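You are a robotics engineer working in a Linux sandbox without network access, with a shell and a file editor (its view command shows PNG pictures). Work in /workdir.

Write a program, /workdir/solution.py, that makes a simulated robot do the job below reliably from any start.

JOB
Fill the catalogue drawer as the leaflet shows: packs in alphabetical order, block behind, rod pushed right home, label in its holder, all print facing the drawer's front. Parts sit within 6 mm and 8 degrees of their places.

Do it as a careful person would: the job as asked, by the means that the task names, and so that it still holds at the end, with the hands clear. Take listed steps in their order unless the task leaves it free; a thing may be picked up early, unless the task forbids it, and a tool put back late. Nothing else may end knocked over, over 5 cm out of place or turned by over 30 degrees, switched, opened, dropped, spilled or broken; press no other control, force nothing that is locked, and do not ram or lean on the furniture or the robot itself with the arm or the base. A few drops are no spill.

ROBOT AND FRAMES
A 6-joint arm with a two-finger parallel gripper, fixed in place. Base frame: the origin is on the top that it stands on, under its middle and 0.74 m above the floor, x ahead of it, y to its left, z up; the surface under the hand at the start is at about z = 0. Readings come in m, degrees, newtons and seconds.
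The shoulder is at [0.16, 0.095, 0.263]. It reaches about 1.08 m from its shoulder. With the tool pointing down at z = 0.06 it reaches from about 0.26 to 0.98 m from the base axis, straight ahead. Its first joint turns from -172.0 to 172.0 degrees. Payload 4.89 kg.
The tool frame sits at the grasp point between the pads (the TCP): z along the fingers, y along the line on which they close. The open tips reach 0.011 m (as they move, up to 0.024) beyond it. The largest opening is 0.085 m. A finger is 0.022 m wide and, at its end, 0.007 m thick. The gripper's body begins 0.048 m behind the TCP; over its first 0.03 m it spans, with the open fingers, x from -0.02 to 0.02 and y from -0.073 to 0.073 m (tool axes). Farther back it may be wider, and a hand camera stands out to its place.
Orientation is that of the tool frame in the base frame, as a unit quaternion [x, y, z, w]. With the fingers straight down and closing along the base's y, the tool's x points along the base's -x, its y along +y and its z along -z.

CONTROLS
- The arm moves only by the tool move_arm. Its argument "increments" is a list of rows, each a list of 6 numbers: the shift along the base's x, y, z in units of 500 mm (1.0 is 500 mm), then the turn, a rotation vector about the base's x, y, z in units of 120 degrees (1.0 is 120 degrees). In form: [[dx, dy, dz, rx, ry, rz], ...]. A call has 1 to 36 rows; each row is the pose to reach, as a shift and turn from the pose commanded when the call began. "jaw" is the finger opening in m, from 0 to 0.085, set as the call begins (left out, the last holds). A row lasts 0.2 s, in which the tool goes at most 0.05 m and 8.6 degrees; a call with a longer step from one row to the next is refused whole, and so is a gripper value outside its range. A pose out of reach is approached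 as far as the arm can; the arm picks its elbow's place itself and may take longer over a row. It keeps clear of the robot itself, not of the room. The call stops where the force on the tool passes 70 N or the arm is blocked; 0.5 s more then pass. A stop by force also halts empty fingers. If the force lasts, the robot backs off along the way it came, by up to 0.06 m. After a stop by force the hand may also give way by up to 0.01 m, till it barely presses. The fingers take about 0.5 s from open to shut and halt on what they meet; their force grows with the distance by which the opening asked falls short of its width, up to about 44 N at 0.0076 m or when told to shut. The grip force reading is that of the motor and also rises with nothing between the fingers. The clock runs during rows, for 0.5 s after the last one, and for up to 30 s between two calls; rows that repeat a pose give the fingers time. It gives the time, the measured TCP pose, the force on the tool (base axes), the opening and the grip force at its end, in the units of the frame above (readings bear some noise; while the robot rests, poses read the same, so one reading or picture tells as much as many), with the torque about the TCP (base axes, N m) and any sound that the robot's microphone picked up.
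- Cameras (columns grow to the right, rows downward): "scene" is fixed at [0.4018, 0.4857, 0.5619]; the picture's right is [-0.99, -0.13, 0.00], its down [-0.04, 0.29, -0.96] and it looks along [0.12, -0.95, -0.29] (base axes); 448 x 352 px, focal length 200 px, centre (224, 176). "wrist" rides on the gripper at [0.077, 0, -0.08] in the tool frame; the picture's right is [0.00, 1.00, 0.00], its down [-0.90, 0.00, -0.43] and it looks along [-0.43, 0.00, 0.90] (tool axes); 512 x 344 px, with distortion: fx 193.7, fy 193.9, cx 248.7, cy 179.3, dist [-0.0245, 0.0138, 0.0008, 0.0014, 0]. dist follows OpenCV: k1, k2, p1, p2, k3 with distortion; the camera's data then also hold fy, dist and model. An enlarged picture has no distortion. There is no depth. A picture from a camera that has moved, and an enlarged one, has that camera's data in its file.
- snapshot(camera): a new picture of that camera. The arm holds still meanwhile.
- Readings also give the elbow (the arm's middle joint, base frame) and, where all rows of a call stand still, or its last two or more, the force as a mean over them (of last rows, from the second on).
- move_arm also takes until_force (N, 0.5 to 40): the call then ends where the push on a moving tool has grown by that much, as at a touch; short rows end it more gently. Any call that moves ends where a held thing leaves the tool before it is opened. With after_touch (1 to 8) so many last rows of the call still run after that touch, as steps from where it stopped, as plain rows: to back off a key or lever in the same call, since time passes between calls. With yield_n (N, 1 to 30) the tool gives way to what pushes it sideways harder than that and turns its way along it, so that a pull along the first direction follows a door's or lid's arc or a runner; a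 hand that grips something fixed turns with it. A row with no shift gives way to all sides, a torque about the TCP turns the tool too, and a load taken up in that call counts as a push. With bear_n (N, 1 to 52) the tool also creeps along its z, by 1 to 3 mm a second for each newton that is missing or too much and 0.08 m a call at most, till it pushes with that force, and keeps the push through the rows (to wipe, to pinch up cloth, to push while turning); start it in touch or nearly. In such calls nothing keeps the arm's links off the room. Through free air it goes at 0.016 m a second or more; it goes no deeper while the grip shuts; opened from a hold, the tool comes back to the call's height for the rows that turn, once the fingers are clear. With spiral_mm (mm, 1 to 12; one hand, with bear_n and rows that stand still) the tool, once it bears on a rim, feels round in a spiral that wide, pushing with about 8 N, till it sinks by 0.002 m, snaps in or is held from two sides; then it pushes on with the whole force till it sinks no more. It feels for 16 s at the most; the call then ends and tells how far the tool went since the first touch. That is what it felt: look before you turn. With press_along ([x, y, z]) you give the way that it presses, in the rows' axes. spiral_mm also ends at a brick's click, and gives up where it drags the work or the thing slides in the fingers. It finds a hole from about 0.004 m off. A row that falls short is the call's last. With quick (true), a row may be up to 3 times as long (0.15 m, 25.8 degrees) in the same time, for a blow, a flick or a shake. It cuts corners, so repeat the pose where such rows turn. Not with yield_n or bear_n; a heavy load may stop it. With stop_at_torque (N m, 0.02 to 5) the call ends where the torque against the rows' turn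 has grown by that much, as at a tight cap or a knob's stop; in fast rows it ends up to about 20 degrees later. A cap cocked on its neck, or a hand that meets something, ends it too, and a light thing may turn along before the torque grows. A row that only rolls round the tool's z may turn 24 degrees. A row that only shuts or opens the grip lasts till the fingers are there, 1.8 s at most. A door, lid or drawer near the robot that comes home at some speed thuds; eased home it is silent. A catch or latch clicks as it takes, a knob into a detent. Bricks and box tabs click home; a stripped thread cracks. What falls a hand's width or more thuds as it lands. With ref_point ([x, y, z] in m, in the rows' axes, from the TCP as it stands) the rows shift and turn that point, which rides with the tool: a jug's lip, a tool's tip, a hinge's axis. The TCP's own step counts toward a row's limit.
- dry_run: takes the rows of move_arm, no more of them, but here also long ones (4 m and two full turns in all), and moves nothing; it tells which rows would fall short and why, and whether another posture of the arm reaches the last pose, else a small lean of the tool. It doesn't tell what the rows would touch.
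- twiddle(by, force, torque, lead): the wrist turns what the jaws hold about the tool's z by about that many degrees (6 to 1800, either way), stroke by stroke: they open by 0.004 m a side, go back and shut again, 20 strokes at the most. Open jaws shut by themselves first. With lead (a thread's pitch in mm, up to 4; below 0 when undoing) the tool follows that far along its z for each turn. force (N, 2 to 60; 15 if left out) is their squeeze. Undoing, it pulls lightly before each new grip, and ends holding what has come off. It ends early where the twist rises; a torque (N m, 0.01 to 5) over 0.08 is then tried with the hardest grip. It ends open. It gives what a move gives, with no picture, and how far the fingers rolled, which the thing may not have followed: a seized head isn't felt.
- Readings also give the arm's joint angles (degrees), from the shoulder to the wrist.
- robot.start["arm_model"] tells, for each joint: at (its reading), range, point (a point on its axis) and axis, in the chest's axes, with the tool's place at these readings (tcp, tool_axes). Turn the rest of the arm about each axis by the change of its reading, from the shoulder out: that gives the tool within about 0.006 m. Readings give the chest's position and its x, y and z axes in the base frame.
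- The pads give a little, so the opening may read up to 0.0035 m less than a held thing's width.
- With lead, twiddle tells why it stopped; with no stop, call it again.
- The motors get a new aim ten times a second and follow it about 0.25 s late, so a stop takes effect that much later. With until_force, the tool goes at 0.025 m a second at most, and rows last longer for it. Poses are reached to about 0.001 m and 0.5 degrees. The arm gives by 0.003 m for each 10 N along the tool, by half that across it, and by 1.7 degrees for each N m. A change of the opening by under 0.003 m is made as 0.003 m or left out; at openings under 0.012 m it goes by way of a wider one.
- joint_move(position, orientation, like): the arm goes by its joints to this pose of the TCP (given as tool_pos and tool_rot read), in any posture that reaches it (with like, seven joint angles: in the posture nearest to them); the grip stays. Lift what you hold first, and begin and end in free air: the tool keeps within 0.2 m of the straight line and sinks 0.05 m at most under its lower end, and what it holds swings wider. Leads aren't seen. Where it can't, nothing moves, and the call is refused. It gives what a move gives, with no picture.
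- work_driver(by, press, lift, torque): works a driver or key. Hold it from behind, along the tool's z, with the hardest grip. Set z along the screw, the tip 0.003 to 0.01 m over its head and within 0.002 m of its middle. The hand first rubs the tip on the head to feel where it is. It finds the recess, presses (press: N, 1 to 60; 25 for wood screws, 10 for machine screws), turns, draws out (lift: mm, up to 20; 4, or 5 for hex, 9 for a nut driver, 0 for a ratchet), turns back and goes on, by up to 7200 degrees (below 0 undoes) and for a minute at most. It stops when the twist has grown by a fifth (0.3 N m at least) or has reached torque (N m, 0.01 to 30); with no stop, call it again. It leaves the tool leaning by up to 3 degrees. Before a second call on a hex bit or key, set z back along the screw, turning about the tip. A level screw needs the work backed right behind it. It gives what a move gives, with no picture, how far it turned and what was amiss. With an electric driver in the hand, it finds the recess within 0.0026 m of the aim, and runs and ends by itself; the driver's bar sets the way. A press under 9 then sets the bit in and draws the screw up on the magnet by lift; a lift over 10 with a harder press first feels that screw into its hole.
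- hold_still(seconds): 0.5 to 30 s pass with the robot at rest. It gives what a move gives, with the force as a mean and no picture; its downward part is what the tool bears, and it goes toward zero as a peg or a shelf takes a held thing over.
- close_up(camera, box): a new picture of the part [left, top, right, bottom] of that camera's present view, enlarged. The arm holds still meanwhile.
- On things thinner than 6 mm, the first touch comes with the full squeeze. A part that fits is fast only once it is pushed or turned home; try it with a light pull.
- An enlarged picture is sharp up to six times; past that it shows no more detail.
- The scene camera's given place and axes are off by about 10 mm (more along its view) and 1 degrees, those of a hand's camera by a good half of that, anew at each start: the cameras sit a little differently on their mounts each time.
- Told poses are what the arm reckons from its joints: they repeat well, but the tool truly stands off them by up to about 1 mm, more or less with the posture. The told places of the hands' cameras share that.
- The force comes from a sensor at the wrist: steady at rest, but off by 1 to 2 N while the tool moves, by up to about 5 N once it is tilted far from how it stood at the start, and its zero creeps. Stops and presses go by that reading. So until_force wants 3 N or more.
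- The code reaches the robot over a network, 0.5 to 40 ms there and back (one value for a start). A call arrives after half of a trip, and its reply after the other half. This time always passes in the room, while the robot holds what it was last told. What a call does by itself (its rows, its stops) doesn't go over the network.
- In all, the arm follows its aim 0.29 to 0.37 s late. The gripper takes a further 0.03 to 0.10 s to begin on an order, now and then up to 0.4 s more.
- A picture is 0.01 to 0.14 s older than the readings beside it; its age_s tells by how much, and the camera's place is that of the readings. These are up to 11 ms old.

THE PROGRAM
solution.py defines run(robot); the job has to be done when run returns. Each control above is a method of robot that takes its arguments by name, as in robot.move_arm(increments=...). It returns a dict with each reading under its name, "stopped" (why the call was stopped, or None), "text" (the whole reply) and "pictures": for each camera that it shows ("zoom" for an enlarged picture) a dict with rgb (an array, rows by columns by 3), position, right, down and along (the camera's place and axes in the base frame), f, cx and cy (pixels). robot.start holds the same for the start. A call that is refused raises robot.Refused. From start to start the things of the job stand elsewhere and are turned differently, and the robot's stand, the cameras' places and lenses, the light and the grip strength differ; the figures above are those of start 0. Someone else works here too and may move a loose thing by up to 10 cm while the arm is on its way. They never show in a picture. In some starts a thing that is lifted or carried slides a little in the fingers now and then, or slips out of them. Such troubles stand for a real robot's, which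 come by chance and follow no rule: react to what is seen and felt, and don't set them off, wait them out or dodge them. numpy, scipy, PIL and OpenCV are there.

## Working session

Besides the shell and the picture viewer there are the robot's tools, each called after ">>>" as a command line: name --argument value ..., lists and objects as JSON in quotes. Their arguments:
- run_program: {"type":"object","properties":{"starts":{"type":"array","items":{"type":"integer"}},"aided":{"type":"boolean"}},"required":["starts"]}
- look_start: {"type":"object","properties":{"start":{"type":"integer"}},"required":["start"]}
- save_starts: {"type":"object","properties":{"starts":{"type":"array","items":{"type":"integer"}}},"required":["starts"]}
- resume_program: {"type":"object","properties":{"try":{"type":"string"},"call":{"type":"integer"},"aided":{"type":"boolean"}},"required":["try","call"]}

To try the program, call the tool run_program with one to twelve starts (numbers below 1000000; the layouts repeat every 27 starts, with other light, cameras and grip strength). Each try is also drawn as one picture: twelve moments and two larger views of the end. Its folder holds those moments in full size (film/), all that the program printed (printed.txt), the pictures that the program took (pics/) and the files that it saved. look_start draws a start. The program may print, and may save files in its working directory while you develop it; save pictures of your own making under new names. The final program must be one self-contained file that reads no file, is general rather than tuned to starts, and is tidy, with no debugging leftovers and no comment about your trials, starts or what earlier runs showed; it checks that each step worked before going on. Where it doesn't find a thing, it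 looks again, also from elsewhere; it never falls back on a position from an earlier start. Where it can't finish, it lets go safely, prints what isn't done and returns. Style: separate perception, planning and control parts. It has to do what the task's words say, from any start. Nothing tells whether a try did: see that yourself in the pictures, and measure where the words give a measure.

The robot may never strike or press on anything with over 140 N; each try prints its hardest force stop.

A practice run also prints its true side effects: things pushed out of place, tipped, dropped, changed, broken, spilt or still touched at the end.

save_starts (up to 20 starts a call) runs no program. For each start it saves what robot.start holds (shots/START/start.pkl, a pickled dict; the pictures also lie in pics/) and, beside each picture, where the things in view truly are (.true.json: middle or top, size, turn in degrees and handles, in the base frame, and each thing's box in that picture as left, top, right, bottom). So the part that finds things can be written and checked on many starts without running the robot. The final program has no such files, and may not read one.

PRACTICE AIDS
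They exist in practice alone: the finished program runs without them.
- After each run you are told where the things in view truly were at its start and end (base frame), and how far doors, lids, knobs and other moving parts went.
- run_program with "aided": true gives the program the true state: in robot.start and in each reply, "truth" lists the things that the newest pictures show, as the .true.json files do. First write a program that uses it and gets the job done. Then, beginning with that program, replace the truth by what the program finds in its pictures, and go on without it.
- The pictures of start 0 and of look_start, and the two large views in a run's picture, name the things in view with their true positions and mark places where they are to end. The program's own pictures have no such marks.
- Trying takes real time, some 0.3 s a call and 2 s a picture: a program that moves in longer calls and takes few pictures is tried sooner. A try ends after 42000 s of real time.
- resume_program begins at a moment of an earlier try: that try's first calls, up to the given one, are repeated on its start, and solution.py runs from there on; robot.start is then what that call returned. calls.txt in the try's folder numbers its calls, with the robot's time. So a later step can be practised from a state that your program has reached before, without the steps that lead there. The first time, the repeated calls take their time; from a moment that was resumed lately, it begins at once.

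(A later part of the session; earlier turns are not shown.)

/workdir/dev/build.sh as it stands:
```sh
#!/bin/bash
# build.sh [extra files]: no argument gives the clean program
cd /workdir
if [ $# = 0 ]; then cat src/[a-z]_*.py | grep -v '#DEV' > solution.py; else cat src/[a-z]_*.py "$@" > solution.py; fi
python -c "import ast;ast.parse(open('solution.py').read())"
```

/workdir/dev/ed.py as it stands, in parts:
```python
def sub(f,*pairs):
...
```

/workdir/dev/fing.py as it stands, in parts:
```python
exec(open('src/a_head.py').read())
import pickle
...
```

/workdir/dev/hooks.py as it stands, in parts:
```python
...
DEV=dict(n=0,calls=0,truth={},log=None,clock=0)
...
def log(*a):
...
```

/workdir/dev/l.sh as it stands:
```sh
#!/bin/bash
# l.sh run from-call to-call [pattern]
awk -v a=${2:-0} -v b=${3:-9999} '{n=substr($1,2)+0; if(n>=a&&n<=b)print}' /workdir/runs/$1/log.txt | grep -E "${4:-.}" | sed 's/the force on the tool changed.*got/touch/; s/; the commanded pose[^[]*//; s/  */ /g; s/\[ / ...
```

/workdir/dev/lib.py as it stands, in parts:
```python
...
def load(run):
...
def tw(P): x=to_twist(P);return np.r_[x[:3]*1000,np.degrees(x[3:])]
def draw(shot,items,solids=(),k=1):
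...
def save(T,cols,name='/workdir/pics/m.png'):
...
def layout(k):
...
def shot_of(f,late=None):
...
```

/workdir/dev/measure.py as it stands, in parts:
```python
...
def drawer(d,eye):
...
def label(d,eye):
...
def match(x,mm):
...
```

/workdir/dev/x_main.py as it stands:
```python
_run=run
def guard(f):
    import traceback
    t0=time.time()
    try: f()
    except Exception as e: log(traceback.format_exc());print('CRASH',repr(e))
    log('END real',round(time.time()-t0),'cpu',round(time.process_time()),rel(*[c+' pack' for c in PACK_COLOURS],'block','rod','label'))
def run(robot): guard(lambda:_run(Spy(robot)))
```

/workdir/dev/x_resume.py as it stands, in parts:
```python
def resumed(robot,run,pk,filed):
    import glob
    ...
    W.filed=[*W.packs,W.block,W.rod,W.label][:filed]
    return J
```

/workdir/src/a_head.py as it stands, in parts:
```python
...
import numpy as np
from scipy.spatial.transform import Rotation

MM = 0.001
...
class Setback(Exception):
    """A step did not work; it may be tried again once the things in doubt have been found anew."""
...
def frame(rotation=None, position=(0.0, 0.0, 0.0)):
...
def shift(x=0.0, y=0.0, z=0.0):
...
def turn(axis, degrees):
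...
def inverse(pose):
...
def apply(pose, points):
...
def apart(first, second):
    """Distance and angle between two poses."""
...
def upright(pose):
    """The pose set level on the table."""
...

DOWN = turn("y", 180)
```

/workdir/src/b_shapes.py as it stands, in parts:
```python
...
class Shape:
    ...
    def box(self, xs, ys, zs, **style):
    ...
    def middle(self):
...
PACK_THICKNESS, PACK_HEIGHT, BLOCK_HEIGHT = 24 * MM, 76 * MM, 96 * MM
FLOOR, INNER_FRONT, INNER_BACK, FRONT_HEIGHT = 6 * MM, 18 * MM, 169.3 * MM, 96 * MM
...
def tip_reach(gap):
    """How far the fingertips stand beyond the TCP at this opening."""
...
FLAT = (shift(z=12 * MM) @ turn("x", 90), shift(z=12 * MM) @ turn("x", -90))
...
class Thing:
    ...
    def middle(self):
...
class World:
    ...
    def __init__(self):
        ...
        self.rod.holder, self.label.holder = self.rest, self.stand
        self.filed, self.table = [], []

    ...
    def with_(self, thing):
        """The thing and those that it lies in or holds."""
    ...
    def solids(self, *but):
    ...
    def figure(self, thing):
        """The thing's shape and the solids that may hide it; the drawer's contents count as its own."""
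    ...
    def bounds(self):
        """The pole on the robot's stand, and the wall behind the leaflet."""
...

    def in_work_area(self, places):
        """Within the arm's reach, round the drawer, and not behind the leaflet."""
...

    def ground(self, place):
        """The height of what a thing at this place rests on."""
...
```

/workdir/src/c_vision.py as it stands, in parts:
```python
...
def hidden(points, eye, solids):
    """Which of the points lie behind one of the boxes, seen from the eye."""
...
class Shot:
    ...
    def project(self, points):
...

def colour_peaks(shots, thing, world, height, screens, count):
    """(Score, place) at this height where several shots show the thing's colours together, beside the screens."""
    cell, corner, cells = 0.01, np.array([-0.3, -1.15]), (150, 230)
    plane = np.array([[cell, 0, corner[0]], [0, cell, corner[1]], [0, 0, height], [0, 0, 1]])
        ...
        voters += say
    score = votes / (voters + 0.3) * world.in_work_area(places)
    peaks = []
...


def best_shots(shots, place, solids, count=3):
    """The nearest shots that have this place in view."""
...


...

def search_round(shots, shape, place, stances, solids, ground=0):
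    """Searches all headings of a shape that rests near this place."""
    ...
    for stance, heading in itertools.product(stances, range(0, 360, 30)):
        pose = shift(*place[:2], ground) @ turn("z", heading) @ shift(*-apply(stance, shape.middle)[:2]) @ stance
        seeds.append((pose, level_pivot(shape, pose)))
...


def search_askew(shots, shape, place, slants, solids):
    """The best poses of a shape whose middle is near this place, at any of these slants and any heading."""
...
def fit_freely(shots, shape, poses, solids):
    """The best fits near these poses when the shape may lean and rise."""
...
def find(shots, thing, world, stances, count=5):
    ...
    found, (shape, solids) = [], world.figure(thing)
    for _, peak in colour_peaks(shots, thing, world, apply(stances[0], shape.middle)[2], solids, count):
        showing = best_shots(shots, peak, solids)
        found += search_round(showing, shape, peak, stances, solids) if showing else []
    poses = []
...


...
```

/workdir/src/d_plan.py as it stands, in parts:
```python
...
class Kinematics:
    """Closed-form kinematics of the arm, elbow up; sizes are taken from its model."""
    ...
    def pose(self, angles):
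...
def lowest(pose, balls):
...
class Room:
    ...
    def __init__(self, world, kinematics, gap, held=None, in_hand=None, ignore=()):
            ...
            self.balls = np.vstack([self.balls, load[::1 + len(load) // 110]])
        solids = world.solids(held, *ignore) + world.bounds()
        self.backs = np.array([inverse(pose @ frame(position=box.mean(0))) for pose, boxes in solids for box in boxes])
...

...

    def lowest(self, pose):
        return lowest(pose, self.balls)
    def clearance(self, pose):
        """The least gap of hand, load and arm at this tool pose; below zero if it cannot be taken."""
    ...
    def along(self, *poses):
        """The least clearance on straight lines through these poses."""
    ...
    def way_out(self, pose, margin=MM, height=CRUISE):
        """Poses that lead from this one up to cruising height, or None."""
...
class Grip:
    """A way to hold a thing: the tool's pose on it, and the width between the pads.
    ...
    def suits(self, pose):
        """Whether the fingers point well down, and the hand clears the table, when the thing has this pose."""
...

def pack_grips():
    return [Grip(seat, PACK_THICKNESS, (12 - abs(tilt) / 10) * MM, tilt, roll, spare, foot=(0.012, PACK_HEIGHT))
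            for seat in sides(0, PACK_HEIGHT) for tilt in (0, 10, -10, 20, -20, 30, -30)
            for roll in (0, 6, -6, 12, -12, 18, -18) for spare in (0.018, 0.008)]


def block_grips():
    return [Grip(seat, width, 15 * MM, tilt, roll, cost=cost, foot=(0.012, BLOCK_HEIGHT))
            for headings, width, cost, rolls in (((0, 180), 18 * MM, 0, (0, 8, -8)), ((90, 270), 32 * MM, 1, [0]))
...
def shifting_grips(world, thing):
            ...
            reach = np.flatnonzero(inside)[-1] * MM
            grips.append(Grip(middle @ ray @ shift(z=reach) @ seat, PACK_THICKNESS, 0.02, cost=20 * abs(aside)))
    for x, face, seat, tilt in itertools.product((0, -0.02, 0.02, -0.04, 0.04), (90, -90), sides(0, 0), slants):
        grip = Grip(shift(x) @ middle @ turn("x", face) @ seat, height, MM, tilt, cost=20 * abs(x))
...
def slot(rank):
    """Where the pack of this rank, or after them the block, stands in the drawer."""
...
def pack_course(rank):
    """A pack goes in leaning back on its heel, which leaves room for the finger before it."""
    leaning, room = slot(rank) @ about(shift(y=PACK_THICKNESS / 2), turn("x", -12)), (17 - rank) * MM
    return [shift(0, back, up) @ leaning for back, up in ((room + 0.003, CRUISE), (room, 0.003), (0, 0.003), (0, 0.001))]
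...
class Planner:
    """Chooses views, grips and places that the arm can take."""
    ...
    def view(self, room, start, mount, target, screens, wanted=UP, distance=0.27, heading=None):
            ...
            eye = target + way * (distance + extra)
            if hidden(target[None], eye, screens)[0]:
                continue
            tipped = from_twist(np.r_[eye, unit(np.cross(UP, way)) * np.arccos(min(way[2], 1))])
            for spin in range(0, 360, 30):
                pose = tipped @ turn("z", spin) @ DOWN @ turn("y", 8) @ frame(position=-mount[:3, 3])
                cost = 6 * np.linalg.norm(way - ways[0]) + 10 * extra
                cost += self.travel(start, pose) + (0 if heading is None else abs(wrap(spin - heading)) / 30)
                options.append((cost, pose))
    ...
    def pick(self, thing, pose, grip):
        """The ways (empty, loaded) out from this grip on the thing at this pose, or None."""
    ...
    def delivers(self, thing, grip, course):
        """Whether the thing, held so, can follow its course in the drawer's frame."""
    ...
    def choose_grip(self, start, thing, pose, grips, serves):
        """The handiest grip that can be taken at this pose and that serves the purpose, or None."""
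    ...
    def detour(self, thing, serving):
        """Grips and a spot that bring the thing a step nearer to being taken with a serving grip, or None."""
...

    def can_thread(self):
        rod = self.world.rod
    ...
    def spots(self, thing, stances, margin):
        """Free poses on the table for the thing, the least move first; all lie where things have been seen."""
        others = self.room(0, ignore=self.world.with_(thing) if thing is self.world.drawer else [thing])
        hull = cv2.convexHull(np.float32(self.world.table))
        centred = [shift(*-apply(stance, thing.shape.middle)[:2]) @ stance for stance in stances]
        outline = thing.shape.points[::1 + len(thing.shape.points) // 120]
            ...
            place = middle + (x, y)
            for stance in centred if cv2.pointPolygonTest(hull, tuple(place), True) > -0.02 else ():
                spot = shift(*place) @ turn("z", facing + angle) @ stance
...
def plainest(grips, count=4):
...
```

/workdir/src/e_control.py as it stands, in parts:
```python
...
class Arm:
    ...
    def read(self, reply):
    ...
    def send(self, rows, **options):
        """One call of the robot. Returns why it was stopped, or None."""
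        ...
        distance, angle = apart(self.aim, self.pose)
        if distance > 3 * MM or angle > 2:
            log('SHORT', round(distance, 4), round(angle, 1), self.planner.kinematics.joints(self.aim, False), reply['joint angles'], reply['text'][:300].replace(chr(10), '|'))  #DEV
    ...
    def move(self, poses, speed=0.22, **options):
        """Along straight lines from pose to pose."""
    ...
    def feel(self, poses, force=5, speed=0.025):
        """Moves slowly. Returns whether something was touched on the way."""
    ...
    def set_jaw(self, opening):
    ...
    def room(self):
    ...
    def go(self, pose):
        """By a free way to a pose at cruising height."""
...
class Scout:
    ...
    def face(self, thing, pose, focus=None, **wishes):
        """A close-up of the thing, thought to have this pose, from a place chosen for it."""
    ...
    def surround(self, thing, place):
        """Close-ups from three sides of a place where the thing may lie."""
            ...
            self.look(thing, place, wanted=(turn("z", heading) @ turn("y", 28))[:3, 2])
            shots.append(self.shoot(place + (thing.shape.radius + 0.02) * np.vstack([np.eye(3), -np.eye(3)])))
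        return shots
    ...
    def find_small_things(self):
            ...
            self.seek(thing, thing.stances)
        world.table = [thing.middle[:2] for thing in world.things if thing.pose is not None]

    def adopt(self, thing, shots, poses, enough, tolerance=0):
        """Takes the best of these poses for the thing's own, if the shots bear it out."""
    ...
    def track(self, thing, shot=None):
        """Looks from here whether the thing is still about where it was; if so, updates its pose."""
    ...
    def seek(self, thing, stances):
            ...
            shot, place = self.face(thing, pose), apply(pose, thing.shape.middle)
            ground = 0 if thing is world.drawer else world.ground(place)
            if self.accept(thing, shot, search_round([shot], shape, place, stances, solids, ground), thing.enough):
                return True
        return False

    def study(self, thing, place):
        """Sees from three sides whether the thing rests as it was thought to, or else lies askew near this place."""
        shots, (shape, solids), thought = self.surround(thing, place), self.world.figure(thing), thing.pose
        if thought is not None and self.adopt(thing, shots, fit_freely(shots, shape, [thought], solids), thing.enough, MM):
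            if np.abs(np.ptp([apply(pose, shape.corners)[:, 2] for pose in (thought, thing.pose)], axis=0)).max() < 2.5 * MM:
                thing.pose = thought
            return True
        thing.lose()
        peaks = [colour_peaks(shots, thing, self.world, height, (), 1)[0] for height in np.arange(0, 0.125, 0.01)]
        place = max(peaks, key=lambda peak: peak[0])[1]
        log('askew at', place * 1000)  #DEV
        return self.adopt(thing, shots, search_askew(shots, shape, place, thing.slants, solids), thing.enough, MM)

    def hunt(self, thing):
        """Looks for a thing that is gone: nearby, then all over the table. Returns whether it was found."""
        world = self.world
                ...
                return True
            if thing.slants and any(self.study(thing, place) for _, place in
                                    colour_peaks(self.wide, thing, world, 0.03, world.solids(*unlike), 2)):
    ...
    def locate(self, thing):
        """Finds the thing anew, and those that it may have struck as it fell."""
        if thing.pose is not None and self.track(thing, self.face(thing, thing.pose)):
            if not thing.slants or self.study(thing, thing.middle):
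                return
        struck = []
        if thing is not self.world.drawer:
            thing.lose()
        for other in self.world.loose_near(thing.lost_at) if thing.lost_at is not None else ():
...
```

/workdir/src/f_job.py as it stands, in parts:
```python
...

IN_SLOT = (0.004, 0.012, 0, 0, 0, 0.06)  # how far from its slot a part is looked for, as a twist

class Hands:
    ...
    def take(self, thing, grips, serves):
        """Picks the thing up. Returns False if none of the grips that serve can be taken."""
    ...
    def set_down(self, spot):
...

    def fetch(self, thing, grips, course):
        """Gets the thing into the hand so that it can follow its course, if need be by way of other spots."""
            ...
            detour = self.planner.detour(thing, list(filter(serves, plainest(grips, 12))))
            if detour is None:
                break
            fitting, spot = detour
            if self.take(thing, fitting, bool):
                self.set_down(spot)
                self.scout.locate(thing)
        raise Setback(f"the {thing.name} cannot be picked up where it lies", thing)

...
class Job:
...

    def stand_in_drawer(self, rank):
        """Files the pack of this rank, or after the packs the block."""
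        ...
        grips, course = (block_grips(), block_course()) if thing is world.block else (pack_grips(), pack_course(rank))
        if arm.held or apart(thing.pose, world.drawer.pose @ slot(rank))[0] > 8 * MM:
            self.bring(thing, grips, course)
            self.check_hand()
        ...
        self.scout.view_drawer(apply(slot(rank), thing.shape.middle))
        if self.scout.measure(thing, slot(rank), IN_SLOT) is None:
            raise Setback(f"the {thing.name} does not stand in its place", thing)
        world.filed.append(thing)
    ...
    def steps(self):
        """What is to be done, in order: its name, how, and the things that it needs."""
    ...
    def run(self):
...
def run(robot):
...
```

View /workdir/pics/m.png

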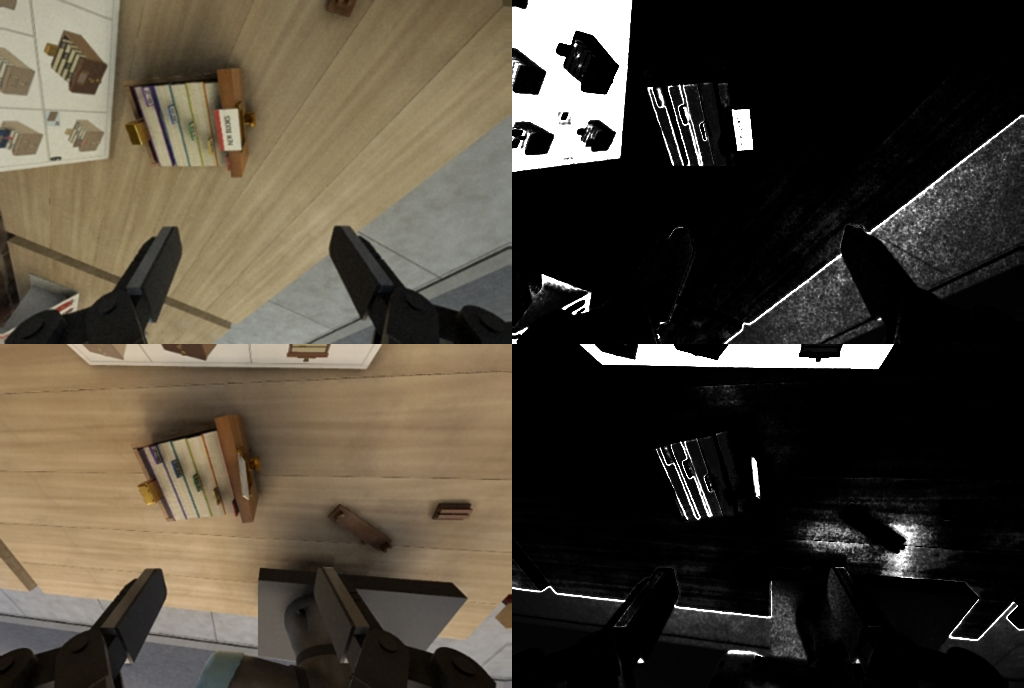

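```bash
cd /workdir && cat >> dev/lib.py <<'EOF'
def state(run,n,filed=0):
    s,W=shot_of(f'/workdir/runs/{run}/s{n:03d}.pkl');k=int(run.split('start')[1])%27
    W.filed=[*W.packs,W.block,W.rod,W.label][:filed];W.table=[np.array(t['centre'][:2]) for t in layout(k).values()]+[np.zeros(2)]
    return s,W,Planner(W,Kinematics(pickle.load(open(f'/workdir/shots/{k}/start.pkl','rb'))))
EOF
python - <<'EOF'
exec(open('/workdir/dev/lib.py').read())
s,W,P=state('036_start5',90);t=W.packs[0]
print(tw(inverse(W.drawer.pose)@t.pose))
for g in plainest(pack_grips(),6):
    tool=t.pose@g.approach;R=P.room(g.opening);L=P.room(g.width,t,inverse(g.hold))
    print(g.suits(t.pose),R.clearance(tool),bool(R.way_out(tool)),L.clearance(shift(z=.012)@tool),bool(P.pick(t,t.pose,g)),P.delivers(t,g,pack_course(0)))
EOF
```

```text
[ 0.86 47.    5.81 -0.23 -0.21  0.5 ]
True -0.006264844524582584 False 0.0015539430802522514 False True
True -0.006264844524582584 False 0.0015539430802521959 False True
True -0.0062570333893912575 False 0.0015539430802522514 False True
True -0.006262742870230147 False 0.0015539430802521959 False True
True -0.006262742870230147 False 0.0015539430802521959 False True
True -0.0062570333893912575 False 0.0015539430802522514 False True
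```

```bash
cd /workdir && cat > dev/slips.py <<'EOF'
import glob,re,sys
out=[];picks=0
for f in sorted(glob.glob('/workdir/runs/*/log.txt')):
    if int(f.split('/')[-2][:3])<int(sys.argv[1]): continue
    g=None;chaos=False;z=None
    for l in open(f):
        m=re.match(r'\[(\d+) (\d+)\] (.*)',l)
        if not m: continue
        t=int(m[2]);s=m[3]
        if s.startswith('gripped'): g=t;chaos=False;picks+=1
        if s.startswith('CHAOS'): chaos=True
        if s.startswith('STOP'): z=re.findall(r', ([-\d.]+)\] [\d.]+$',s)
        if 'slipped out' in s and s.startswith('SETBACK') and not chaos and g: out.append(f"{f.split('/')[-2]}:{s.split()[2]} +{t-g}s z{z[0][:5] if z else ''}")
print(picks,'picks;',len(out),'; '.join(out))
EOF
python dev/slips.py 10
```

```text
230 picks; 25 012_start4:red +8s z0.208; 021_start7:green +7s z0.218; 021_start8:block +4s z0.226; 022_start1:blue +5s z0.208; 022_start1:rod +4s z0.150; 022_start11:blue +3s z0.172; 022_start11:label +368s z0.145; 023_start0:red +3s z0.204; 023_start0:red +3s z0.188; 023_start11:block +5s z0.233; 023_start22:red +1s z0.111; 023_start9:yellow +3s z0.192; 024_start13:red +3s z0.133; 024_start13:red +3s z0.180; 024_start13:yellow +3s z0.206; 024_start22:green +7s z0.213; 024_start9:red +5s z0.208; 024_start9:red +3s z0.148; 024_start9:yellow +16s z0.105; 026_start9:label +2s z0.083; 036_start14:red +1s z0.112; 036_start14:red +2s z0.122; 036_start14:yellow +6s z0.242; 036_start5:red +20s z0.107; 036_start6:blue +2s z0.141
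```

```bash
cd /workdir && for r in 6 14; do grep END runs/036_start$r/log.txt | sed 's/  */ /g'; done; dev/l.sh 036_start14 133 136; dev/l.sh 036_start6 236 250;  dev/l.sh 036_start6 330 364 'STEP|measure|closed|pushed'; python dev/hist.py 036_start6 215 360 | tail -8
```

```text
[587 1436] END real 1512 cpu 398 R[-1.1 31.4 52. ] y0.0 t0 R[ 0.7 55.5 52. ] y0.0 t0 R[-0.3 79.1 52. ] y0.0 t0 R[ 0.1 102.9 52. ] y0.0 t0 R[ 0.9 132.6 52. ] y0.0 t0 R[ 0.4 157. 54. ] y0.0 t0 R[ 0.6 78.5 17. ] y0.0 t1 R[-0.4 12.8 97. ] y0.0 t90
[585 1351] END real 1438 cpu 325 R[-0.2 34.9 52. ] y0.0 t0 R[-1.5 59.6 52. ] y0.0 t0 R[-0. 82.8 52. ] y0.0 t0 R[ 0.6 107.1 52. ] y0.0 t0 R[ 0.3 131.6 52. ] y0.0 t0 R[ -1.8 157.5 54. ] y-180.0 t0 R[ 0.2 78.7 16. ] y0.0 t0 R[-3.1 -1.2 97. ] y-180.0 t32
[133 297] STOP row 6: touch [-0.6, -0.9, 2.0] [0.3694, -0.036, 0.1296] 0.0237
[135 301] SHORT 0.0005 2.0 [-40.51 -11.25 140.64 116.82 81.74 -147.2 ] [-41.1, -10.3, 0.0, 139.8, 115.1, 81.0, -147.4] clock: 301.0|tool_pos: [0.3718, -0.0437, 0.1754]|tool_rot: [0.786, -0.6, -0.119, 
[135 301] SETBACK the arm fell short
[241 493] accept3 rod [0.58] [334.73 -256.13 2.68] 15.7 T[335. -255. 5.] y-74.0 t2
[243 497] accept rod [0.4] [335.79 -255.37 2.69] 16.2 T[335. -255. 5.] y-74.0 t2
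[246 507] gripped rod 0.0044 [-0.3 0.4 0.4]
[247 508] CHAOS rod [335.81 -255.33 11.79]
[249 511] SETBACK the rod slipped out of the fingers
[330 689] measure purple pack 0.48 [1.45 3.28 0.02 -0. 0. 0.09] R[1.4 133.4 52. ] y0.0 t0
[335 703] closed [0.31 3.52 -0.4 ] 0.018
[344 729] pushed [-0.42 -5.49 0.3 ] [-1.83 0.51 -0.21 -0.06 -0.35 -0.1 ]
[349 737] measure rod 0.57 [1.1 -0.27 0.02 0. 0. -0.58] R[0.6 78.5 17. ] y0.0 t1
[352 740] measure red pack 0.65 [-1.76 0.41 -0.07 -0. -0. 0.01] R[-1.1 31.4 52. ] y0.0 t0
[353 740] measure purple pack 0.55 [0.18 3.15 -0.04 -0. 0. 0.17] R[0.9 132.6 52. ] y0.0 t0
[353 740] STEP insert_label cpu 69
235 D[0.51,-0.312] -146.0 red(0,31) yel(2,55) gre(1,81) blu(0,105) pur(1,130) blo(1,156) rod(113,-67,5) lab(285,-97,22)
275 D[0.51,-0.312] -146.0 red(0,31) yel(2,55) gre(1,81) blu(0,105) pur(1,130) blo(1,156) rod(0,4,153) lab(285,-97,22)
278 D[0.51,-0.312] -146.0 red(0,31) yel(2,55) gre(1,81) blu(0,105) pur(1,130) blo(1,156) rod(0,-132,17) lab(285,-97,22)
294 D[0.51,-0.312] -146.0 red(-1,36) yel(1,60) gre(1,84) blu(1,108) pur(2,132) blo(1,156) rod(1,-52,13) lab(285,-97,22)
315 D[0.51,-0.313] -146.0 red(-1,36) yel(0,61) gre(0,85) blu(0,109) pur(1,133) blo(0,157) rod(0,56,17) lab(284,-98,22)
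325 D[0.511,-0.314] -146.0 red(-1,37) yel(1,61) gre(0,85) blu(0,109) pur(1,133) blo(0,157) rod(1,79,17) lab(284,-100,22)
340 D[0.511,-0.314] -146.0 red(-1,31) yel(1,56) gre(0,79) blu(1,104) pur(1,128) blo(1,152) rod(0,73,17) lab(284,-100,22)
348 D[0.512,-0.316] -146.0 red(-1,31) yel(1,56) gre(0,79) blu(0,103) pur(1,133) blo(0,157) rod(1,79,17) lab(284,-102,22)
```

```bash
cd /workdir && python - <<'EOF'
exec(open('dev/ed.py').read())
sub('src/b_shapes.py',
(('    def in_work_area(',None),'''    def in_work_area(self, places, margin=0.2):
        """Within the arm's reach, round the things of the job, and not behind the leaflet."""
        inside = np.linalg.norm(places[..., :2], axis=-1) < 1.2
        if self.drawer.pose is not None:
            inside &= np.linalg.norm(places - self.drawer.middle, axis=-1) < 0.75
        if self.leaflet.pose is not None:
            inside &= apply(inverse(upright(self.leaflet.pose)), places)[..., 1] < 0.15
        if self.table is not None:
            inside &= (places[..., :2] @ self.table[:, :2].T + self.table[:, 2]).max(-1) < margin
        return inside

    def mark_table(self):
        """The table is known to reach at least as far as things stand on it."""
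        self.table = ConvexHull([thing.middle[:2] for thing in self.things if thing.pose is not None]).equations

    def is_plausible(self, thing, pose):
        """The leaflet faces the drawer; all else lies in the work area, on something and not inside it."""
        if thing is self.leaflet:
            return apply(inverse(upright(pose)), self.drawer.middle)[1] < 0
        points = apply(pose, thing.shape.points)
        gaps = Boxes(self.figure(thing)[1]).distances(points)
        borne = points[:, 2].min() < 0.02 or gaps.min() < 8 * MM
        return (borne and np.mean(gaps < -0.5 * MM) < 0.2 and points[:, 2].min() > -6 * MM
                and self.in_work_area(apply(pose, thing.shape.middle)))
'''),
("        self.filed, self.table = [], []","        self.filed, self.table = [], None"))
sub('src/a_head.py',
("from scipy.spatial.transform","from scipy.spatial import ConvexHull\nfrom scipy.spatial.transform"),
('DOWN = turn("y", 180)','''DOWN = turn("y", 180)


class Boxes:
    """Solid boxes, given as pairs of a pose and the (low, high) corners of boxes in it."""

    def __init__(self, solids):
        self.backs = np.array([inverse(pose @ frame(position=box.mean(0))) for pose, boxes in solids for box in boxes])
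        self.halves = np.vstack([(boxes[:, 1] - boxes[:, 0]) / 2 for _, boxes in solids])

    def distances(self, points):
        """From each point to the nearest box; below zero inside it."""
        beyond = np.abs(self.backs[:, :3, :3] @ points.T + self.backs[:, :3, 3:]) - self.halves[..., None]
        return (np.sqrt((beyond.clip(0) ** 2).sum(1)) + beyond.max(1).clip(None, 0)).min(0)'''))
sub('src/d_plan.py',
(('        solids = world.solids(held, *ignore)','    def lowest(self'),'''        self.distances = Boxes(world.solids(held, *ignore) + world.bounds()).distances

'''),
('''            if hidden(target[None], eye, screens)[0]:
                continue
''','''            screened = hidden(target[None], eye, screens)[0]
'''),
("+ 10 * extra\n","+ 10 * extra + 20 * screened\n"),
(('        others = self.room(0, ignore=self.world.with_(thing)','        centred = '),'''        others = self.room(0, ignore=self.world.with_(thing) if thing is self.world.drawer else [thing])
'''),
("if cv2.pointPolygonTest(hull, tuple(place), True) > -0.02 else","if self.world.in_work_area(np.r_[place, 0], 0.02) else"),
(('def pack_grips','def block_grips'),'''def pack_grips():
    """From above; the shallow ones reach into a narrow gap."""
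    return [Grip(seat, PACK_THICKNESS, (depth - abs(tilt) / 10) * MM, tilt, roll, spare, 12 - depth, (0.012, PACK_HEIGHT))
            for seat in sides(0, PACK_HEIGHT) for tilt in (0, 10, -10, 20, -20, 30, -30)
            for roll in (0, 6, -6, 12, -12, 18, -18) for depth, spare in ((12, 0.018), (12, 0.008), (7, 0.005))]


'''),
('''            grips.append(Grip(middle @ ray @ shift(z=reach) @ seat, PACK_THICKNESS, 0.02, cost=20 * abs(aside)))
''','''            grips += [Grip(middle @ ray @ shift(z=reach) @ seat, PACK_THICKNESS, depth, 0, roll, spare, 20 * abs(aside))
                      for depth, spare, roll in ((0.02, 0.016, 0), (0.01, 0.006, 0), (0.01, 0.01, 18), (0.01, 0.01, -18))]
'''),
('''    def can_thread(self):''','''    def drag(self, thing):
        """The shut fingers' way down onto a hemmed-in thing, and the shift that gives it more room; or None."""
        room, outline = self.room(0, ignore=[thing]), apply(shift(z=4 * MM) @ thing.pose, thing.shape.points)

        def crowding(offset):
            gaps = room.distances(outline + offset)
            return np.exp(-gaps / 0.02).mean() + 5 * np.mean(gaps < -MM)

        offset = min(((self.world.drawer.pose @ turn("z", heading))[:3, 0] * length
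                      for heading in range(0, 360, 15) for length in (0.012, 0.024, 0.036)), key=crowding)
        spots = apply(thing.pose, thing.shape.spots)
        for spot in sorted(spots, key=lambda spot: 0.2 * np.linalg.norm(spot - thing.middle) - spot[2])[:12]:
            for heading in (0, 90, 180, 270):
                tool = frame(self.world.drawer.pose[:3, :3], spot) @ turn("z", heading) @ DOWN @ shift(z=-tip_reach(0))
                way = room.along(tool, frame(position=offset) @ tool) > 0 and room.way_out(tool, 0)
                if way:
                    return [*way[::-1], shift(z=-5 * MM) @ tool], offset
        return None

    def can_thread(self):'''))
sub('src/c_vision.py',
(('def colour_peaks','    cell, corner'),'''def colour_votes(shots, thing, height, screens):
    """Places at this height, how strongly the shots show the thing's colours there, and how well they see them."""
'''),
(('    score = votes / (voters + 0.3)','def best_shots'),'''    return places, votes, voters


def colour_peaks(shots, thing, world, height, screens, count):
    """The likeliest places of the thing by its colours; those near where it was lost count for more."""
    places, votes, voters = colour_votes(shots, thing, height, screens)
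    score = votes / (voters + 0.3) * world.in_work_area(places)
    if thing.lost_at is not None:
        score /= 1 + np.linalg.norm(places - thing.lost_at, axis=2) / 0.15
    peaks = []
    for _ in range(count):
        peaks.append(places.reshape(-1, 3)[score.argmax()])
        score[np.linalg.norm(places - peaks[-1], axis=2) < 0.03 + 0.4 * thing.shape.radius] = -1
    return peaks


def colour_centre(shots, thing, near):
    """The point in space, not far from this one, where all the shots show the thing's colours."""
    layers = [colour_votes(shots, thing, height, ())[:2] for height in np.arange(0, 0.125, 0.01)]
    places, votes = map(np.array, zip(*layers))
    return places.reshape(-1, 3)[(votes * (np.linalg.norm((places - near)[..., :2], axis=-1) < 0.06)).argmax()]


'''),
("    for _, peak in colour_peaks(","    for peak in colour_peaks("),
("stances, solids, ground=0):","stances, solids):"),("shift(*place[:2], ground)","shift(*place[:2])"))
sub('src/e_control.py',
("or angle > 2:","or angle > 3:"),
("        world.table = [thing.middle[:2] for thing in world.things if thing.pose is not None]\n","        world.mark_table()\n"),
("            ground = 0 if thing is world.drawer else world.ground(place)\n",""),("stances, solids, ground)","stances, solids)"),
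("place + (thing.shape.radius + 0.02) *","place + max(thing.shape.radius + 0.02, 0.07) *"),
(('    def study(self','    def hunt('),'''    def study(self, thing, place):
        """Sees from three sides whether the thing rests as it was thought to, or else lies askew near this place."""
        shots, (shape, solids), thought = self.surround(thing, place), self.world.figure(thing), thing.pose
        enough = thing.enough + 0.1
        if thought is not None and self.adopt(thing, shots, fit_freely(shots, shape, [thought], solids), enough, MM):
            low, high = (np.sort(apply(pose, shape.points)[:, 2]) for pose in (thought, thing.pose))
            if (high - low).max() < 2.5 * MM and apart(thought, thing.pose)[1] < 90:
                thing.pose = thought
            return True
        thing.pose = None
        poses = search_askew(shots, shape, colour_centre(shots, thing, place), thing.slants, solids)
        log('askew at', colour_centre(shots, thing, place) * 1000)  #DEV
        return self.adopt(thing, shots, poses, enough, MM)

'''),
(('            if thing.slants and any(self.study','        return False\n\n    def locate'),'''            for place in colour_peaks(self.wide, thing, world, 0.05, world.solids(*unlike), 2 * bool(thing.slants)):
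                if self.study(thing, place):
                    return True
'''),
('''        if thing.pose is not None and self.track(thing, self.face(thing, thing.pose)):
            if not thing.slants or self.study(thing, thing.middle):
                return
        struck = []
''','''        if thing.pose is not None and self.track(thing, self.face(thing, thing.pose)):
            thing.lost_at = thing.middle * (1, 1, 0)
            if not thing.slants or self.study(thing, thing.middle):
                return
        struck = []
'''))
sub('src/e_control.py',("            thing.lost_at = thing.middle * (1, 1, 0)\n",""))
sub('src/f_job.py',
("IN_SLOT = (0.004, 0.012,","IN_SLOT = (0.004, 0.013,"),
("        if arm.held or apart(thing.pose, world.drawer.pose @ slot(rank))[0] > 8 * MM:\n","        if arm.held or not self.is_in_slot(thing, rank):\n"),
('''    def stand_in_drawer(''','''    def is_in_slot(self, thing, rank):
        """Near enough for the next part to nudge it home. The block may face either way."""
        distance, angle = apart(thing.pose, self.world.drawer.pose @ slot(rank))
        return distance < 12 * MM and (angle < 6 or thing is self.world.block and angle > 174)

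    def stand_in_drawer('''),
('''            if detour is None:
                break
            fitting, spot = detour
            if self.take(thing, fitting, bool):
                self.set_down(spot)
                self.scout.locate(thing)
''','''            if detour is None:
                self.drag(thing)
            elif self.take(thing, detour[0], bool):
                self.set_down(detour[1])
            self.scout.locate(thing)
'''),
('''    def fetch(self''','''    def drag(self, thing):
        """Draws a thing that no grip can reach into the open, with the shut fingertips on its top."""
        arm, plan = self.arm, self.planner.drag(thing)
        if plan is None:
            raise Setback(f"the {thing.name} cannot be reached", thing)
        way, offset = plan
        arm.go(way[0])
        arm.set_jaw(0)
        arm.feel(way[1:], 4, 0.012)
        log('DRAG', offset * 1000, arm.force)  #DEV
        arm.send([frame(position=offset * share) @ arm.aim for share in np.linspace(0, 1, 20)], bear_n=6)
        arm.move([shift(z=0.03) @ arm.aim], 0.05)

    def fetch(self'''))
EOF
sed -i "s/W.table=\[np.array(t\['centre'\]\[:2\]) for t in layout(k).values()\]+\[np.zeros(2)\]/W.table=ConvexHull([np.array(t['centre'][:2]) for t in layout(k).values()]+[np.zeros(2)]).equations/" dev/lib.py
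python - <<'EOF'
s=open('/workdir/dev/x_resume.py').read()
s=s.replace("    return J\n","""    e=next(x for x in (pickle.load(open(f,'rb')) for f in sorted(glob.glob(f'/workdir/runs/*_start{k}/s03*.pkl'))[::-1]))
    W.table=ConvexHull([apply(e['poses'][t.name],t.shape.middle)[:2] for t in W.things if e['poses'][t.name] is not None]).equations
    return J
def carry_on(J,n,m=99):
    all_=J.steps();J.steps=lambda:all_[n:m];guard(J.run)
""")
open('/workdir/dev/x_resume.py','w').write(s)
exec(open('/workdir/dev/lib.py').read())
s,W,P=state('036_start5',90);t=W.packs[0]
for y in (42,44,47,52):
    t.pose=W.drawer.pose@shift(0,y*MM,FLOOR);t0=time.time()
    g=P.choose_grip(s.tool,t,t.pose,[g for g in pack_grips() if g.suits(t.pose)],lambda g:P.delivers(t,g,pack_course(0)))
    d=None if g else P.detour(t,plainest(pack_grips(),12));print(y,g and (g.cost,g.roll,g.opening),d and d[0][0].roll,P.drag(t) and P.drag(t)[1]@W.drawer.pose[:3,:3],round(time.time()-t0))
for y,st in ((22,FLAT[1]),(45,FLAT[1]),(60,FLAT[1]),(120,FLAT[0])):
    t.pose=W.drawer.pose@shift(0,y*MM,FLOOR)@st;t0=time.time()
    d=P.detour(t,plainest(pack_grips(),12));print('flat',y,d and d[1][2,:3],P.drag(t) and P.drag(t)[1]@W.drawer.pose[:3,:3],round(time.time()-t0))
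EOF
```

```text
42 None None [-0.03  0.02  0.  ] 1
44 None None [-0.03  0.02  0.  ] 0
47 (12.0, -18, np.float64(0.075970583144992)) None [-0.03  0.02  0.  ] 0
52 (1.0, 0, np.float64(0.032)) None [ 0.03  0.02 -0.  ] 0
flat 22 None [ 0.04  0.   -0.  ] 0
flat 45 None [-0.04  0.    0.  ] 0
flat 60 [ 0. -1.  0.] [-0.04  0.    0.  ] 0
flat 120 None [-0.04  0.    0.  ] 0
```

```bash
cd /workdir && python - <<'EOF'
exec(open('dev/ed.py').read())
sub('src/d_plan.py',
("(17 - rank) * MM","(24 if rank < 4 else 13) * MM"),
("(0.01, 0.01, 18), (0.01, 0.01, -18)","(0.009, 0.016, 18), (0.009, 0.016, -18)"),
('''            gaps = room.distances(outline + offset)
            return np.exp(-gaps / 0.02).mean() + 5 * np.mean(gaps < -MM)
''','''            gaps = np.array([room.distances(outline + offset * share) for share in np.linspace(0.1, 1, 10)])
            return np.exp(-gaps[-1] / 0.02).mean() + 100 * np.mean(gaps < -MM)
'''),
("thing.pose, thing.shape.points)\n\n        def crowding","thing.pose, thing.shape.points[::3])\n\n        def crowding"))
sub('src/f_job.py',
("IN_SLOT = (0.004, 0.013,","IN_SLOT = (0.004, 0.018,"),
("distance < 12 * MM and","distance < (11 if rank else 19) * MM and"),
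("IN_SLOT) is None:\n            raise Setback(f\"the {thing.name} does not","IN_SLOT) is None or not self.is_in_slot(thing, rank):\n            raise Setback(f\"the {thing.name} does not"))
exec(open('/workdir/dev/lib.py').read())
s,W,P=state('036_start5',90);t=W.packs[0]
for y,st in ((22,FLAT[1]),(45,FLAT[1]),(60,FLAT[1]),(120,FLAT[0]),(135,FLAT[0])):
    t.pose=W.drawer.pose@shift(0,y*MM,FLOOR)@st;t0=time.time()
    d=P.detour(t,plainest(pack_grips(),12));print('flat',y,d and d[1][2,:3],P.drag(t) and P.drag(t)[1]@W.drawer.pose[:3,:3]*1000,round(time.time()-t0))
EOF
cat > /tmp/x.py <<'EOF'
def run(robot):
    J=resumed(robot,'036_start6',370,7);J.world.label.lost_at=np.array([.467,-.25,0]);carry_on(J,13)
EOF
dev/build.sh dev/hooks.py dev/x_main.py dev/x_resume.py /tmp/x.py; sed -n 365,371p runs/036_start6/calls.txt;  sed -n 444,450p runs/036_start14/calls.txt
```

```text
flat 22 None [ 0. 24. -0.] 0
flat 45 None [ 0. 12. -0.] 0
flat 60 [ 0. -1.  0.] [ -0. -12.   0.] 0
flat 120 None [ 0. 12. -0.] 0
flat 135 [0. 1. 0.] [ -0. -12.   0.] 0
365 768.5 s move_arm
366 769.9 s move_arm
367 771.4 s move_arm
368 773.2 s move_arm
369 775.1 s move_arm
370 775.1 s snapshot
371 777.9 s move_arm
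444 1025.7 s move_arm
445 1027.2 s move_arm
446 1028.7 s move_arm
447 1030.6 s move_arm
448 1032.5 s move_arm
449 1032.6 s snapshot
450 1036.3 s move_arm
```

>>> resume_program --try "036_start6" --call 368 --aided true

```text
start 6: the program ran to its end; ended at 983 s after 87 calls; force stops 0; side effects: none; picture: runs/037_start6/film.png
truly, at the start (base frame, m): oak catalogue drawer middle [0.51, -0.313, 0.048], turned -146.0 degrees; red card pack middle [0.283, -0.324, 0.046], turned -162.0 degrees; yellow card pack middle [0.86, -0.16, 0.046], turned 155.0 degrees; green card pack middle [0.737, -0.392, 0.046], turned -157.0 degrees; blue card pack middle [0.648, -0.09, 0.046], turned 3.0 degrees; purple card pack middle [0.923, -0.285, 0.046], turned -165.0 degrees; follower block middle [0.724, -0.306, 0.048], turned 166.0 degrees; brass card rod middle [0.215, -0.225, 0.02], turned -74.0 degrees; drawer label middle [0.176, -0.326, 0.022], turned 173.0 degrees
truly, at the end (base frame, m): oak catalogue drawer middle [0.512, -0.314, 0.048], turned -147.0 degrees; red card pack middle [0.487, -0.275, 0.052], turned -147.0 degrees; yellow card pack middle [0.499, -0.296, 0.052], turned -147.0 degrees; green card pack middle [0.512, -0.315, 0.052], turned -147.0 degrees; blue card pack middle [0.525, -0.336, 0.052], turned -147.0 degrees; purple card pack middle [0.541, -0.361, 0.052], turned -147.0 degrees; follower block middle [0.555, -0.381, 0.054], turned -147.0 degrees; brass card rod middle [0.512, -0.315, 0.017], turned -147.0 degrees; drawer label middle [0.467, -0.248, 0.081], turned -147.0 degrees; rod rest middle [0.215, -0.227, 0.012], turned -164.0 degrees; slotted label stand middle [0.176, -0.326, 0.007], turned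 173.0 degrees; catalogue leaflet middle [0.507, -0.584, 0.133], turned -175.0 degrees
The drawer is filled.
```

```bash
cd /workdir && dev/l.sh 037_start6 | cut -c1-150 | head -60; cat > /tmp/x.py <<'EOF'
def run(robot):
    J=resumed(robot,'036_start14',449,7);J.world.label.lost_at=np.array([.346,.151,0]);J.drawer_home=shift(.335,.225)@turn('z',101)@shift(y=-.0777);carry_on(J,13)
EOF
dev/build.sh dev/hooks.py dev/x_main.py dev/x_resume.py /tmp/x.py
```

```text
[0 0] STEP insert_label cpu 1
[4 778] REJECT label [0.12 0.12 0.09] [167.57 -325.67 22. ] -6.7 T[476. -262. 97.] y-146.0 t90
[10 787] askew at [480. -260. 120.]
[10 787] accept3 label [0.79 0.79 0.79] [475.81 -262.79 99. ] -146.1 [0.06 -1. 0.06] T[476. -262. 97.] y-146.0 t90
[12 818] accept label [0.72 0.68 0.61] [476.15 -262.73 99. ] -146.3 [0.06 -1. 0.06] T[476. -262. 97.] y-146.0 t90
[14 821] accept label [0.42 0.37 0.36] [479.11 -265.48 99. ] -140.5 [0.06 1. -0.06] T[476. -262. 97.] y-146.0 t90
[17 830] accept label [0.34 0.27 0.25] [475.87 -258.51 99.01] -156.3 [0.06 1. -0.06] T[476. -262. 97.] y-146.0 t90
[19 832] accept label [0.45 0.39 0.31] [474.6 -258.23 99.01] -158.7 [0.06 1. -0.06] T[476. -262. 97.] y-146.0 t90
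[21 835] accept label [0.62 0.61 0.53] [475.22 -262.37 99.02] -146.4 [0.06 1. -0.06] T[476. -262. 97.] y-146.0 t90
[27 845] accept3 label [0.81 0.61 0.42] [475.35 -262.5 97.37] -146.2 [0. -1. 0.02] T[476. -262. 97.] y-146.0 t90
[29 849] accept label [0.62 0.44 0.3 ] [475.71 -262.16 97.38] -146.2 [0. -1. 0.02] T[476. -262. 97.] y-146.0 t90
[31 852] accept label [0.4 0.34 0.23] [475.45 -262.52 97.41] -146.0 [0. -1. 0.02] T[476. -262. 97.] y-146.0 t90
[34 859] gripped label 0.058 [0.2 -0.1 1.1]
[36 866] STOP row 19: the held thing left the tool[1.7, -0.2, -1.2] [0.4565, -0.2333, 0.1513] 0.0
[36 866] SETBACK the label slipped out of the fingers
[41 874] REJECT label [0.15 0.13 0.12] [164.85 -324.93 22. ] -7.1 T[492. -258. 98.] y-172.0 t90
[43 880] REJECT label [] [693.36 109.84 22. ] -0.0 T[492. -258. 98.] y-172.0 t90
[45 882] REJECT label [0.33 0.27 0.27] [574.53 109.86 22. ] 0.0 T[492. -258. 98.] y-172.0 t90
[47 885] REJECT label [0.16 0.16 0.15] [577.46 -34.07 22. ] 179.7 T[492. -258. 98.] y-172.0 t90
[49 888] REJECT label [0.09 0.06 0.06] [651.31 109.68 22. ] 179.9 T[492. -258. 98.] y-172.0 t90
[55 899] askew at [490. -260. 110.]
[55 899] accept3 label [0.78 0.78 0.78] [492.26 -258.71 98.52] -171.8 [-0.04 -1. 0.01] T[492. -258. 98.] y-172.0 t90
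[57 931] accept label [0.54 0.47 0.41] [492.5 -258.58 98.53] -171.8 [-0.04 -1. 0.01] T[492. -258. 98.] y-172.0 t90
[59 934] accept label [0.46 0.34 0.29] [492.6 -258.58 98.52] -171.8 [-0.04 -1. 0.01] T[492. -258. 98.] y-172.0 t90
[62 941] gripped label 0.058 [0.3 0.8 4.3]
[65 948] accept drawer [0.59] [511.63 -315.79 48.68] -146.3 T[512. -316. 48.] y-146.0 t0
[67 953] STOP row 12: touch [1.4, -0.1, -1.1] [0.4547, -0.2313, 0.1214] 0.058
[67 953] inserted [0.46 -1.06 17.07 -0.05 0.05 -0.23] [-1.11 0.86 -1.1 ]
[68 957] inserted [-0.64 -2.4 16.77 0.23 -0.26 -0.16] [-2.83 -2.08 5.3 ]
[69 962] inserted [-0.67 -1.89 -0.55 -0.1 0.03 -0.18] [-4.13 -2.41 -0.6 ]
[72 967] STEP seat_label cpu 94
[76 973] accept drawer [0.57] [511.41 -314.6 48.75] -146.7 T[512. -314. 48.] y-147.0 t0
[77 973] measure label 0.77 [0.26 -0.05 -9.96 -0. 0.4 0. ] R[1.8 -2.2 81. ] y0.0 t0
[77 973] STEP restore_drawer cpu 95
[77 973] STEP inspect cpu 95
[79 977] accept drawer [0.53] [511.89 -314.93 48.79] -146.6 T[512. -314. 48.] y-147.0 t0
[80 977] measure red pack 0.75 [-1.67 0.21 -0.03 -0. -0. -0.1 ] R[-0.3 31.4 52. ] y0.0 t0
[81 977] measure purple pack 0.57 [0.66 3.06 -0.03 -0. 0. 0.04] R[1.3 132.9 52. ] y0.0 t0
[83 980] accept drawer [0.54] [511.27 -314.89 48.81] -146.7 T[512. -314. 48.] y-147.0 t0
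[84 980] measure rod 0.5 [-1.02 -1.14 0. -0. -0. -0.75] R[0.5 78.5 17. ] y0.0 t1
[86 983] accept drawer [0.64] [511.36 -314.57 48.79] -146.7 T[512. -314. 48.] y-147.0 t0
[87 983] measure label 0.79 [0.15 -0.06 -9.92 -0. 0.41 0. ] R[1.8 -2.2 81. ] y0.0 t0
[87 983] STEP withdraw cpu 96
[87 983] END real 261 cpu 96 R[-0.3 31.4 52. ] y0.0 t0 R[1.1 55.5 52. ] y0.0 t0 R[0.5 78.5 52. ] y0.0 t0 R[1.1 103.2 52. ] y0.0 t0 R[1.3 132.9 52. ] y
```

```bash
cd /workdir && python - <<'EOF'
exec(open('/workdir/dev/lib.py').read())
T=[]
for n in (12,14,29):
    s,W=shot_of(f'/workdir/runs/037_start6/s{n:03d}.pkl');pose=W.label.pose
    grid = np.array([[(x, -1, z) for x in range(-24, 25, 3)] for z in np.arange(24, 33, 0.5)]) * MM
    redness = cv2.remap(s.tone[..., 1], np.float32(s.project(apply(pose, grid))), None, cv2.INTER_LINEAR);print(np.median(redness.max(0)) - s.lens.table_tone[1])
    T.append(draw(s,[(W.label.shape,pose)]))
save(T,3)
EOF
```

```text
0.8034276
0.593194
0.7985861
```

View /workdir/pics/m.png

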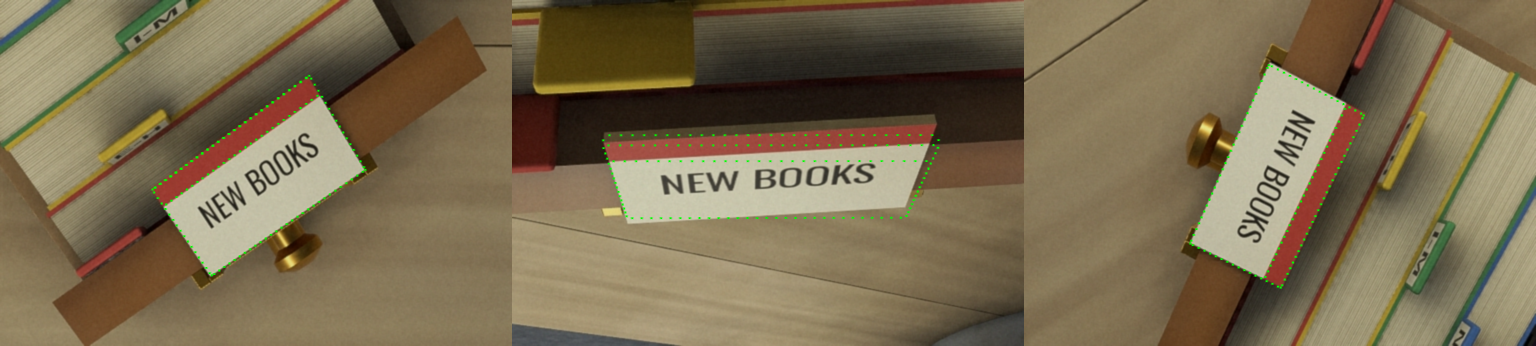

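>>> resume_program --try "036_start14" --call 447 --aided true

```text
start 14: the program ran to its end; ended at 2598 s after 437 calls; force stops 0; side effects: file pack was dropped, not set down; file rod was dropped, not set down; file pack was dropped, not set down; picture: runs/038_start14/film.png
truly, at the start (base frame, m): oak catalogue drawer middle [0.335, 0.225, 0.048], turned 101.0 degrees; red card pack middle [0.388, -0.005, 0.046], turned -65.0 degrees; yellow card pack middle [0.178, 0.654, 0.046], turned 118.0 degrees; green card pack middle [0.409, 0.463, 0.046], turned -97.0 degrees; blue card pack middle [0.128, 0.399, 0.046], turned 157.0 degrees; purple card pack middle [0.332, 0.621, 0.046], turned -99.0 degrees; follower block middle [0.227, 0.461, 0.048], turned -90.0 degrees; brass card rod middle [0.216, -0.067, 0.02], turned -33.0 degrees; catalogue leaflet middle [0.576, 0.193, 0.133], turned -94.0 degrees
truly, at the end (base frame, m): oak catalogue drawer middle [0.332, 0.229, 0.048], turned 11.0 degrees; yellow card pack middle [0.334, 0.211, 0.052], turned 11.0 degrees; green card pack middle [0.331, 0.234, 0.052], turned 11.0 degrees; blue card pack middle [0.327, 0.258, 0.052], turned 11.0 degrees; purple card pack middle [0.322, 0.282, 0.052], turned 11.0 degrees; follower block middle [0.315, 0.307, 0.054], turned -169.0 degrees; drawer label middle [0.344, 0.151, 0.097], turned -169.0 degrees; catalogue leaflet middle [0.58, 0.194, 0.133], turned -93.0 degrees
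Gave up because the label is not where it was. Not done: inserting the label, seating the label, putting the drawer back, the last check.
```

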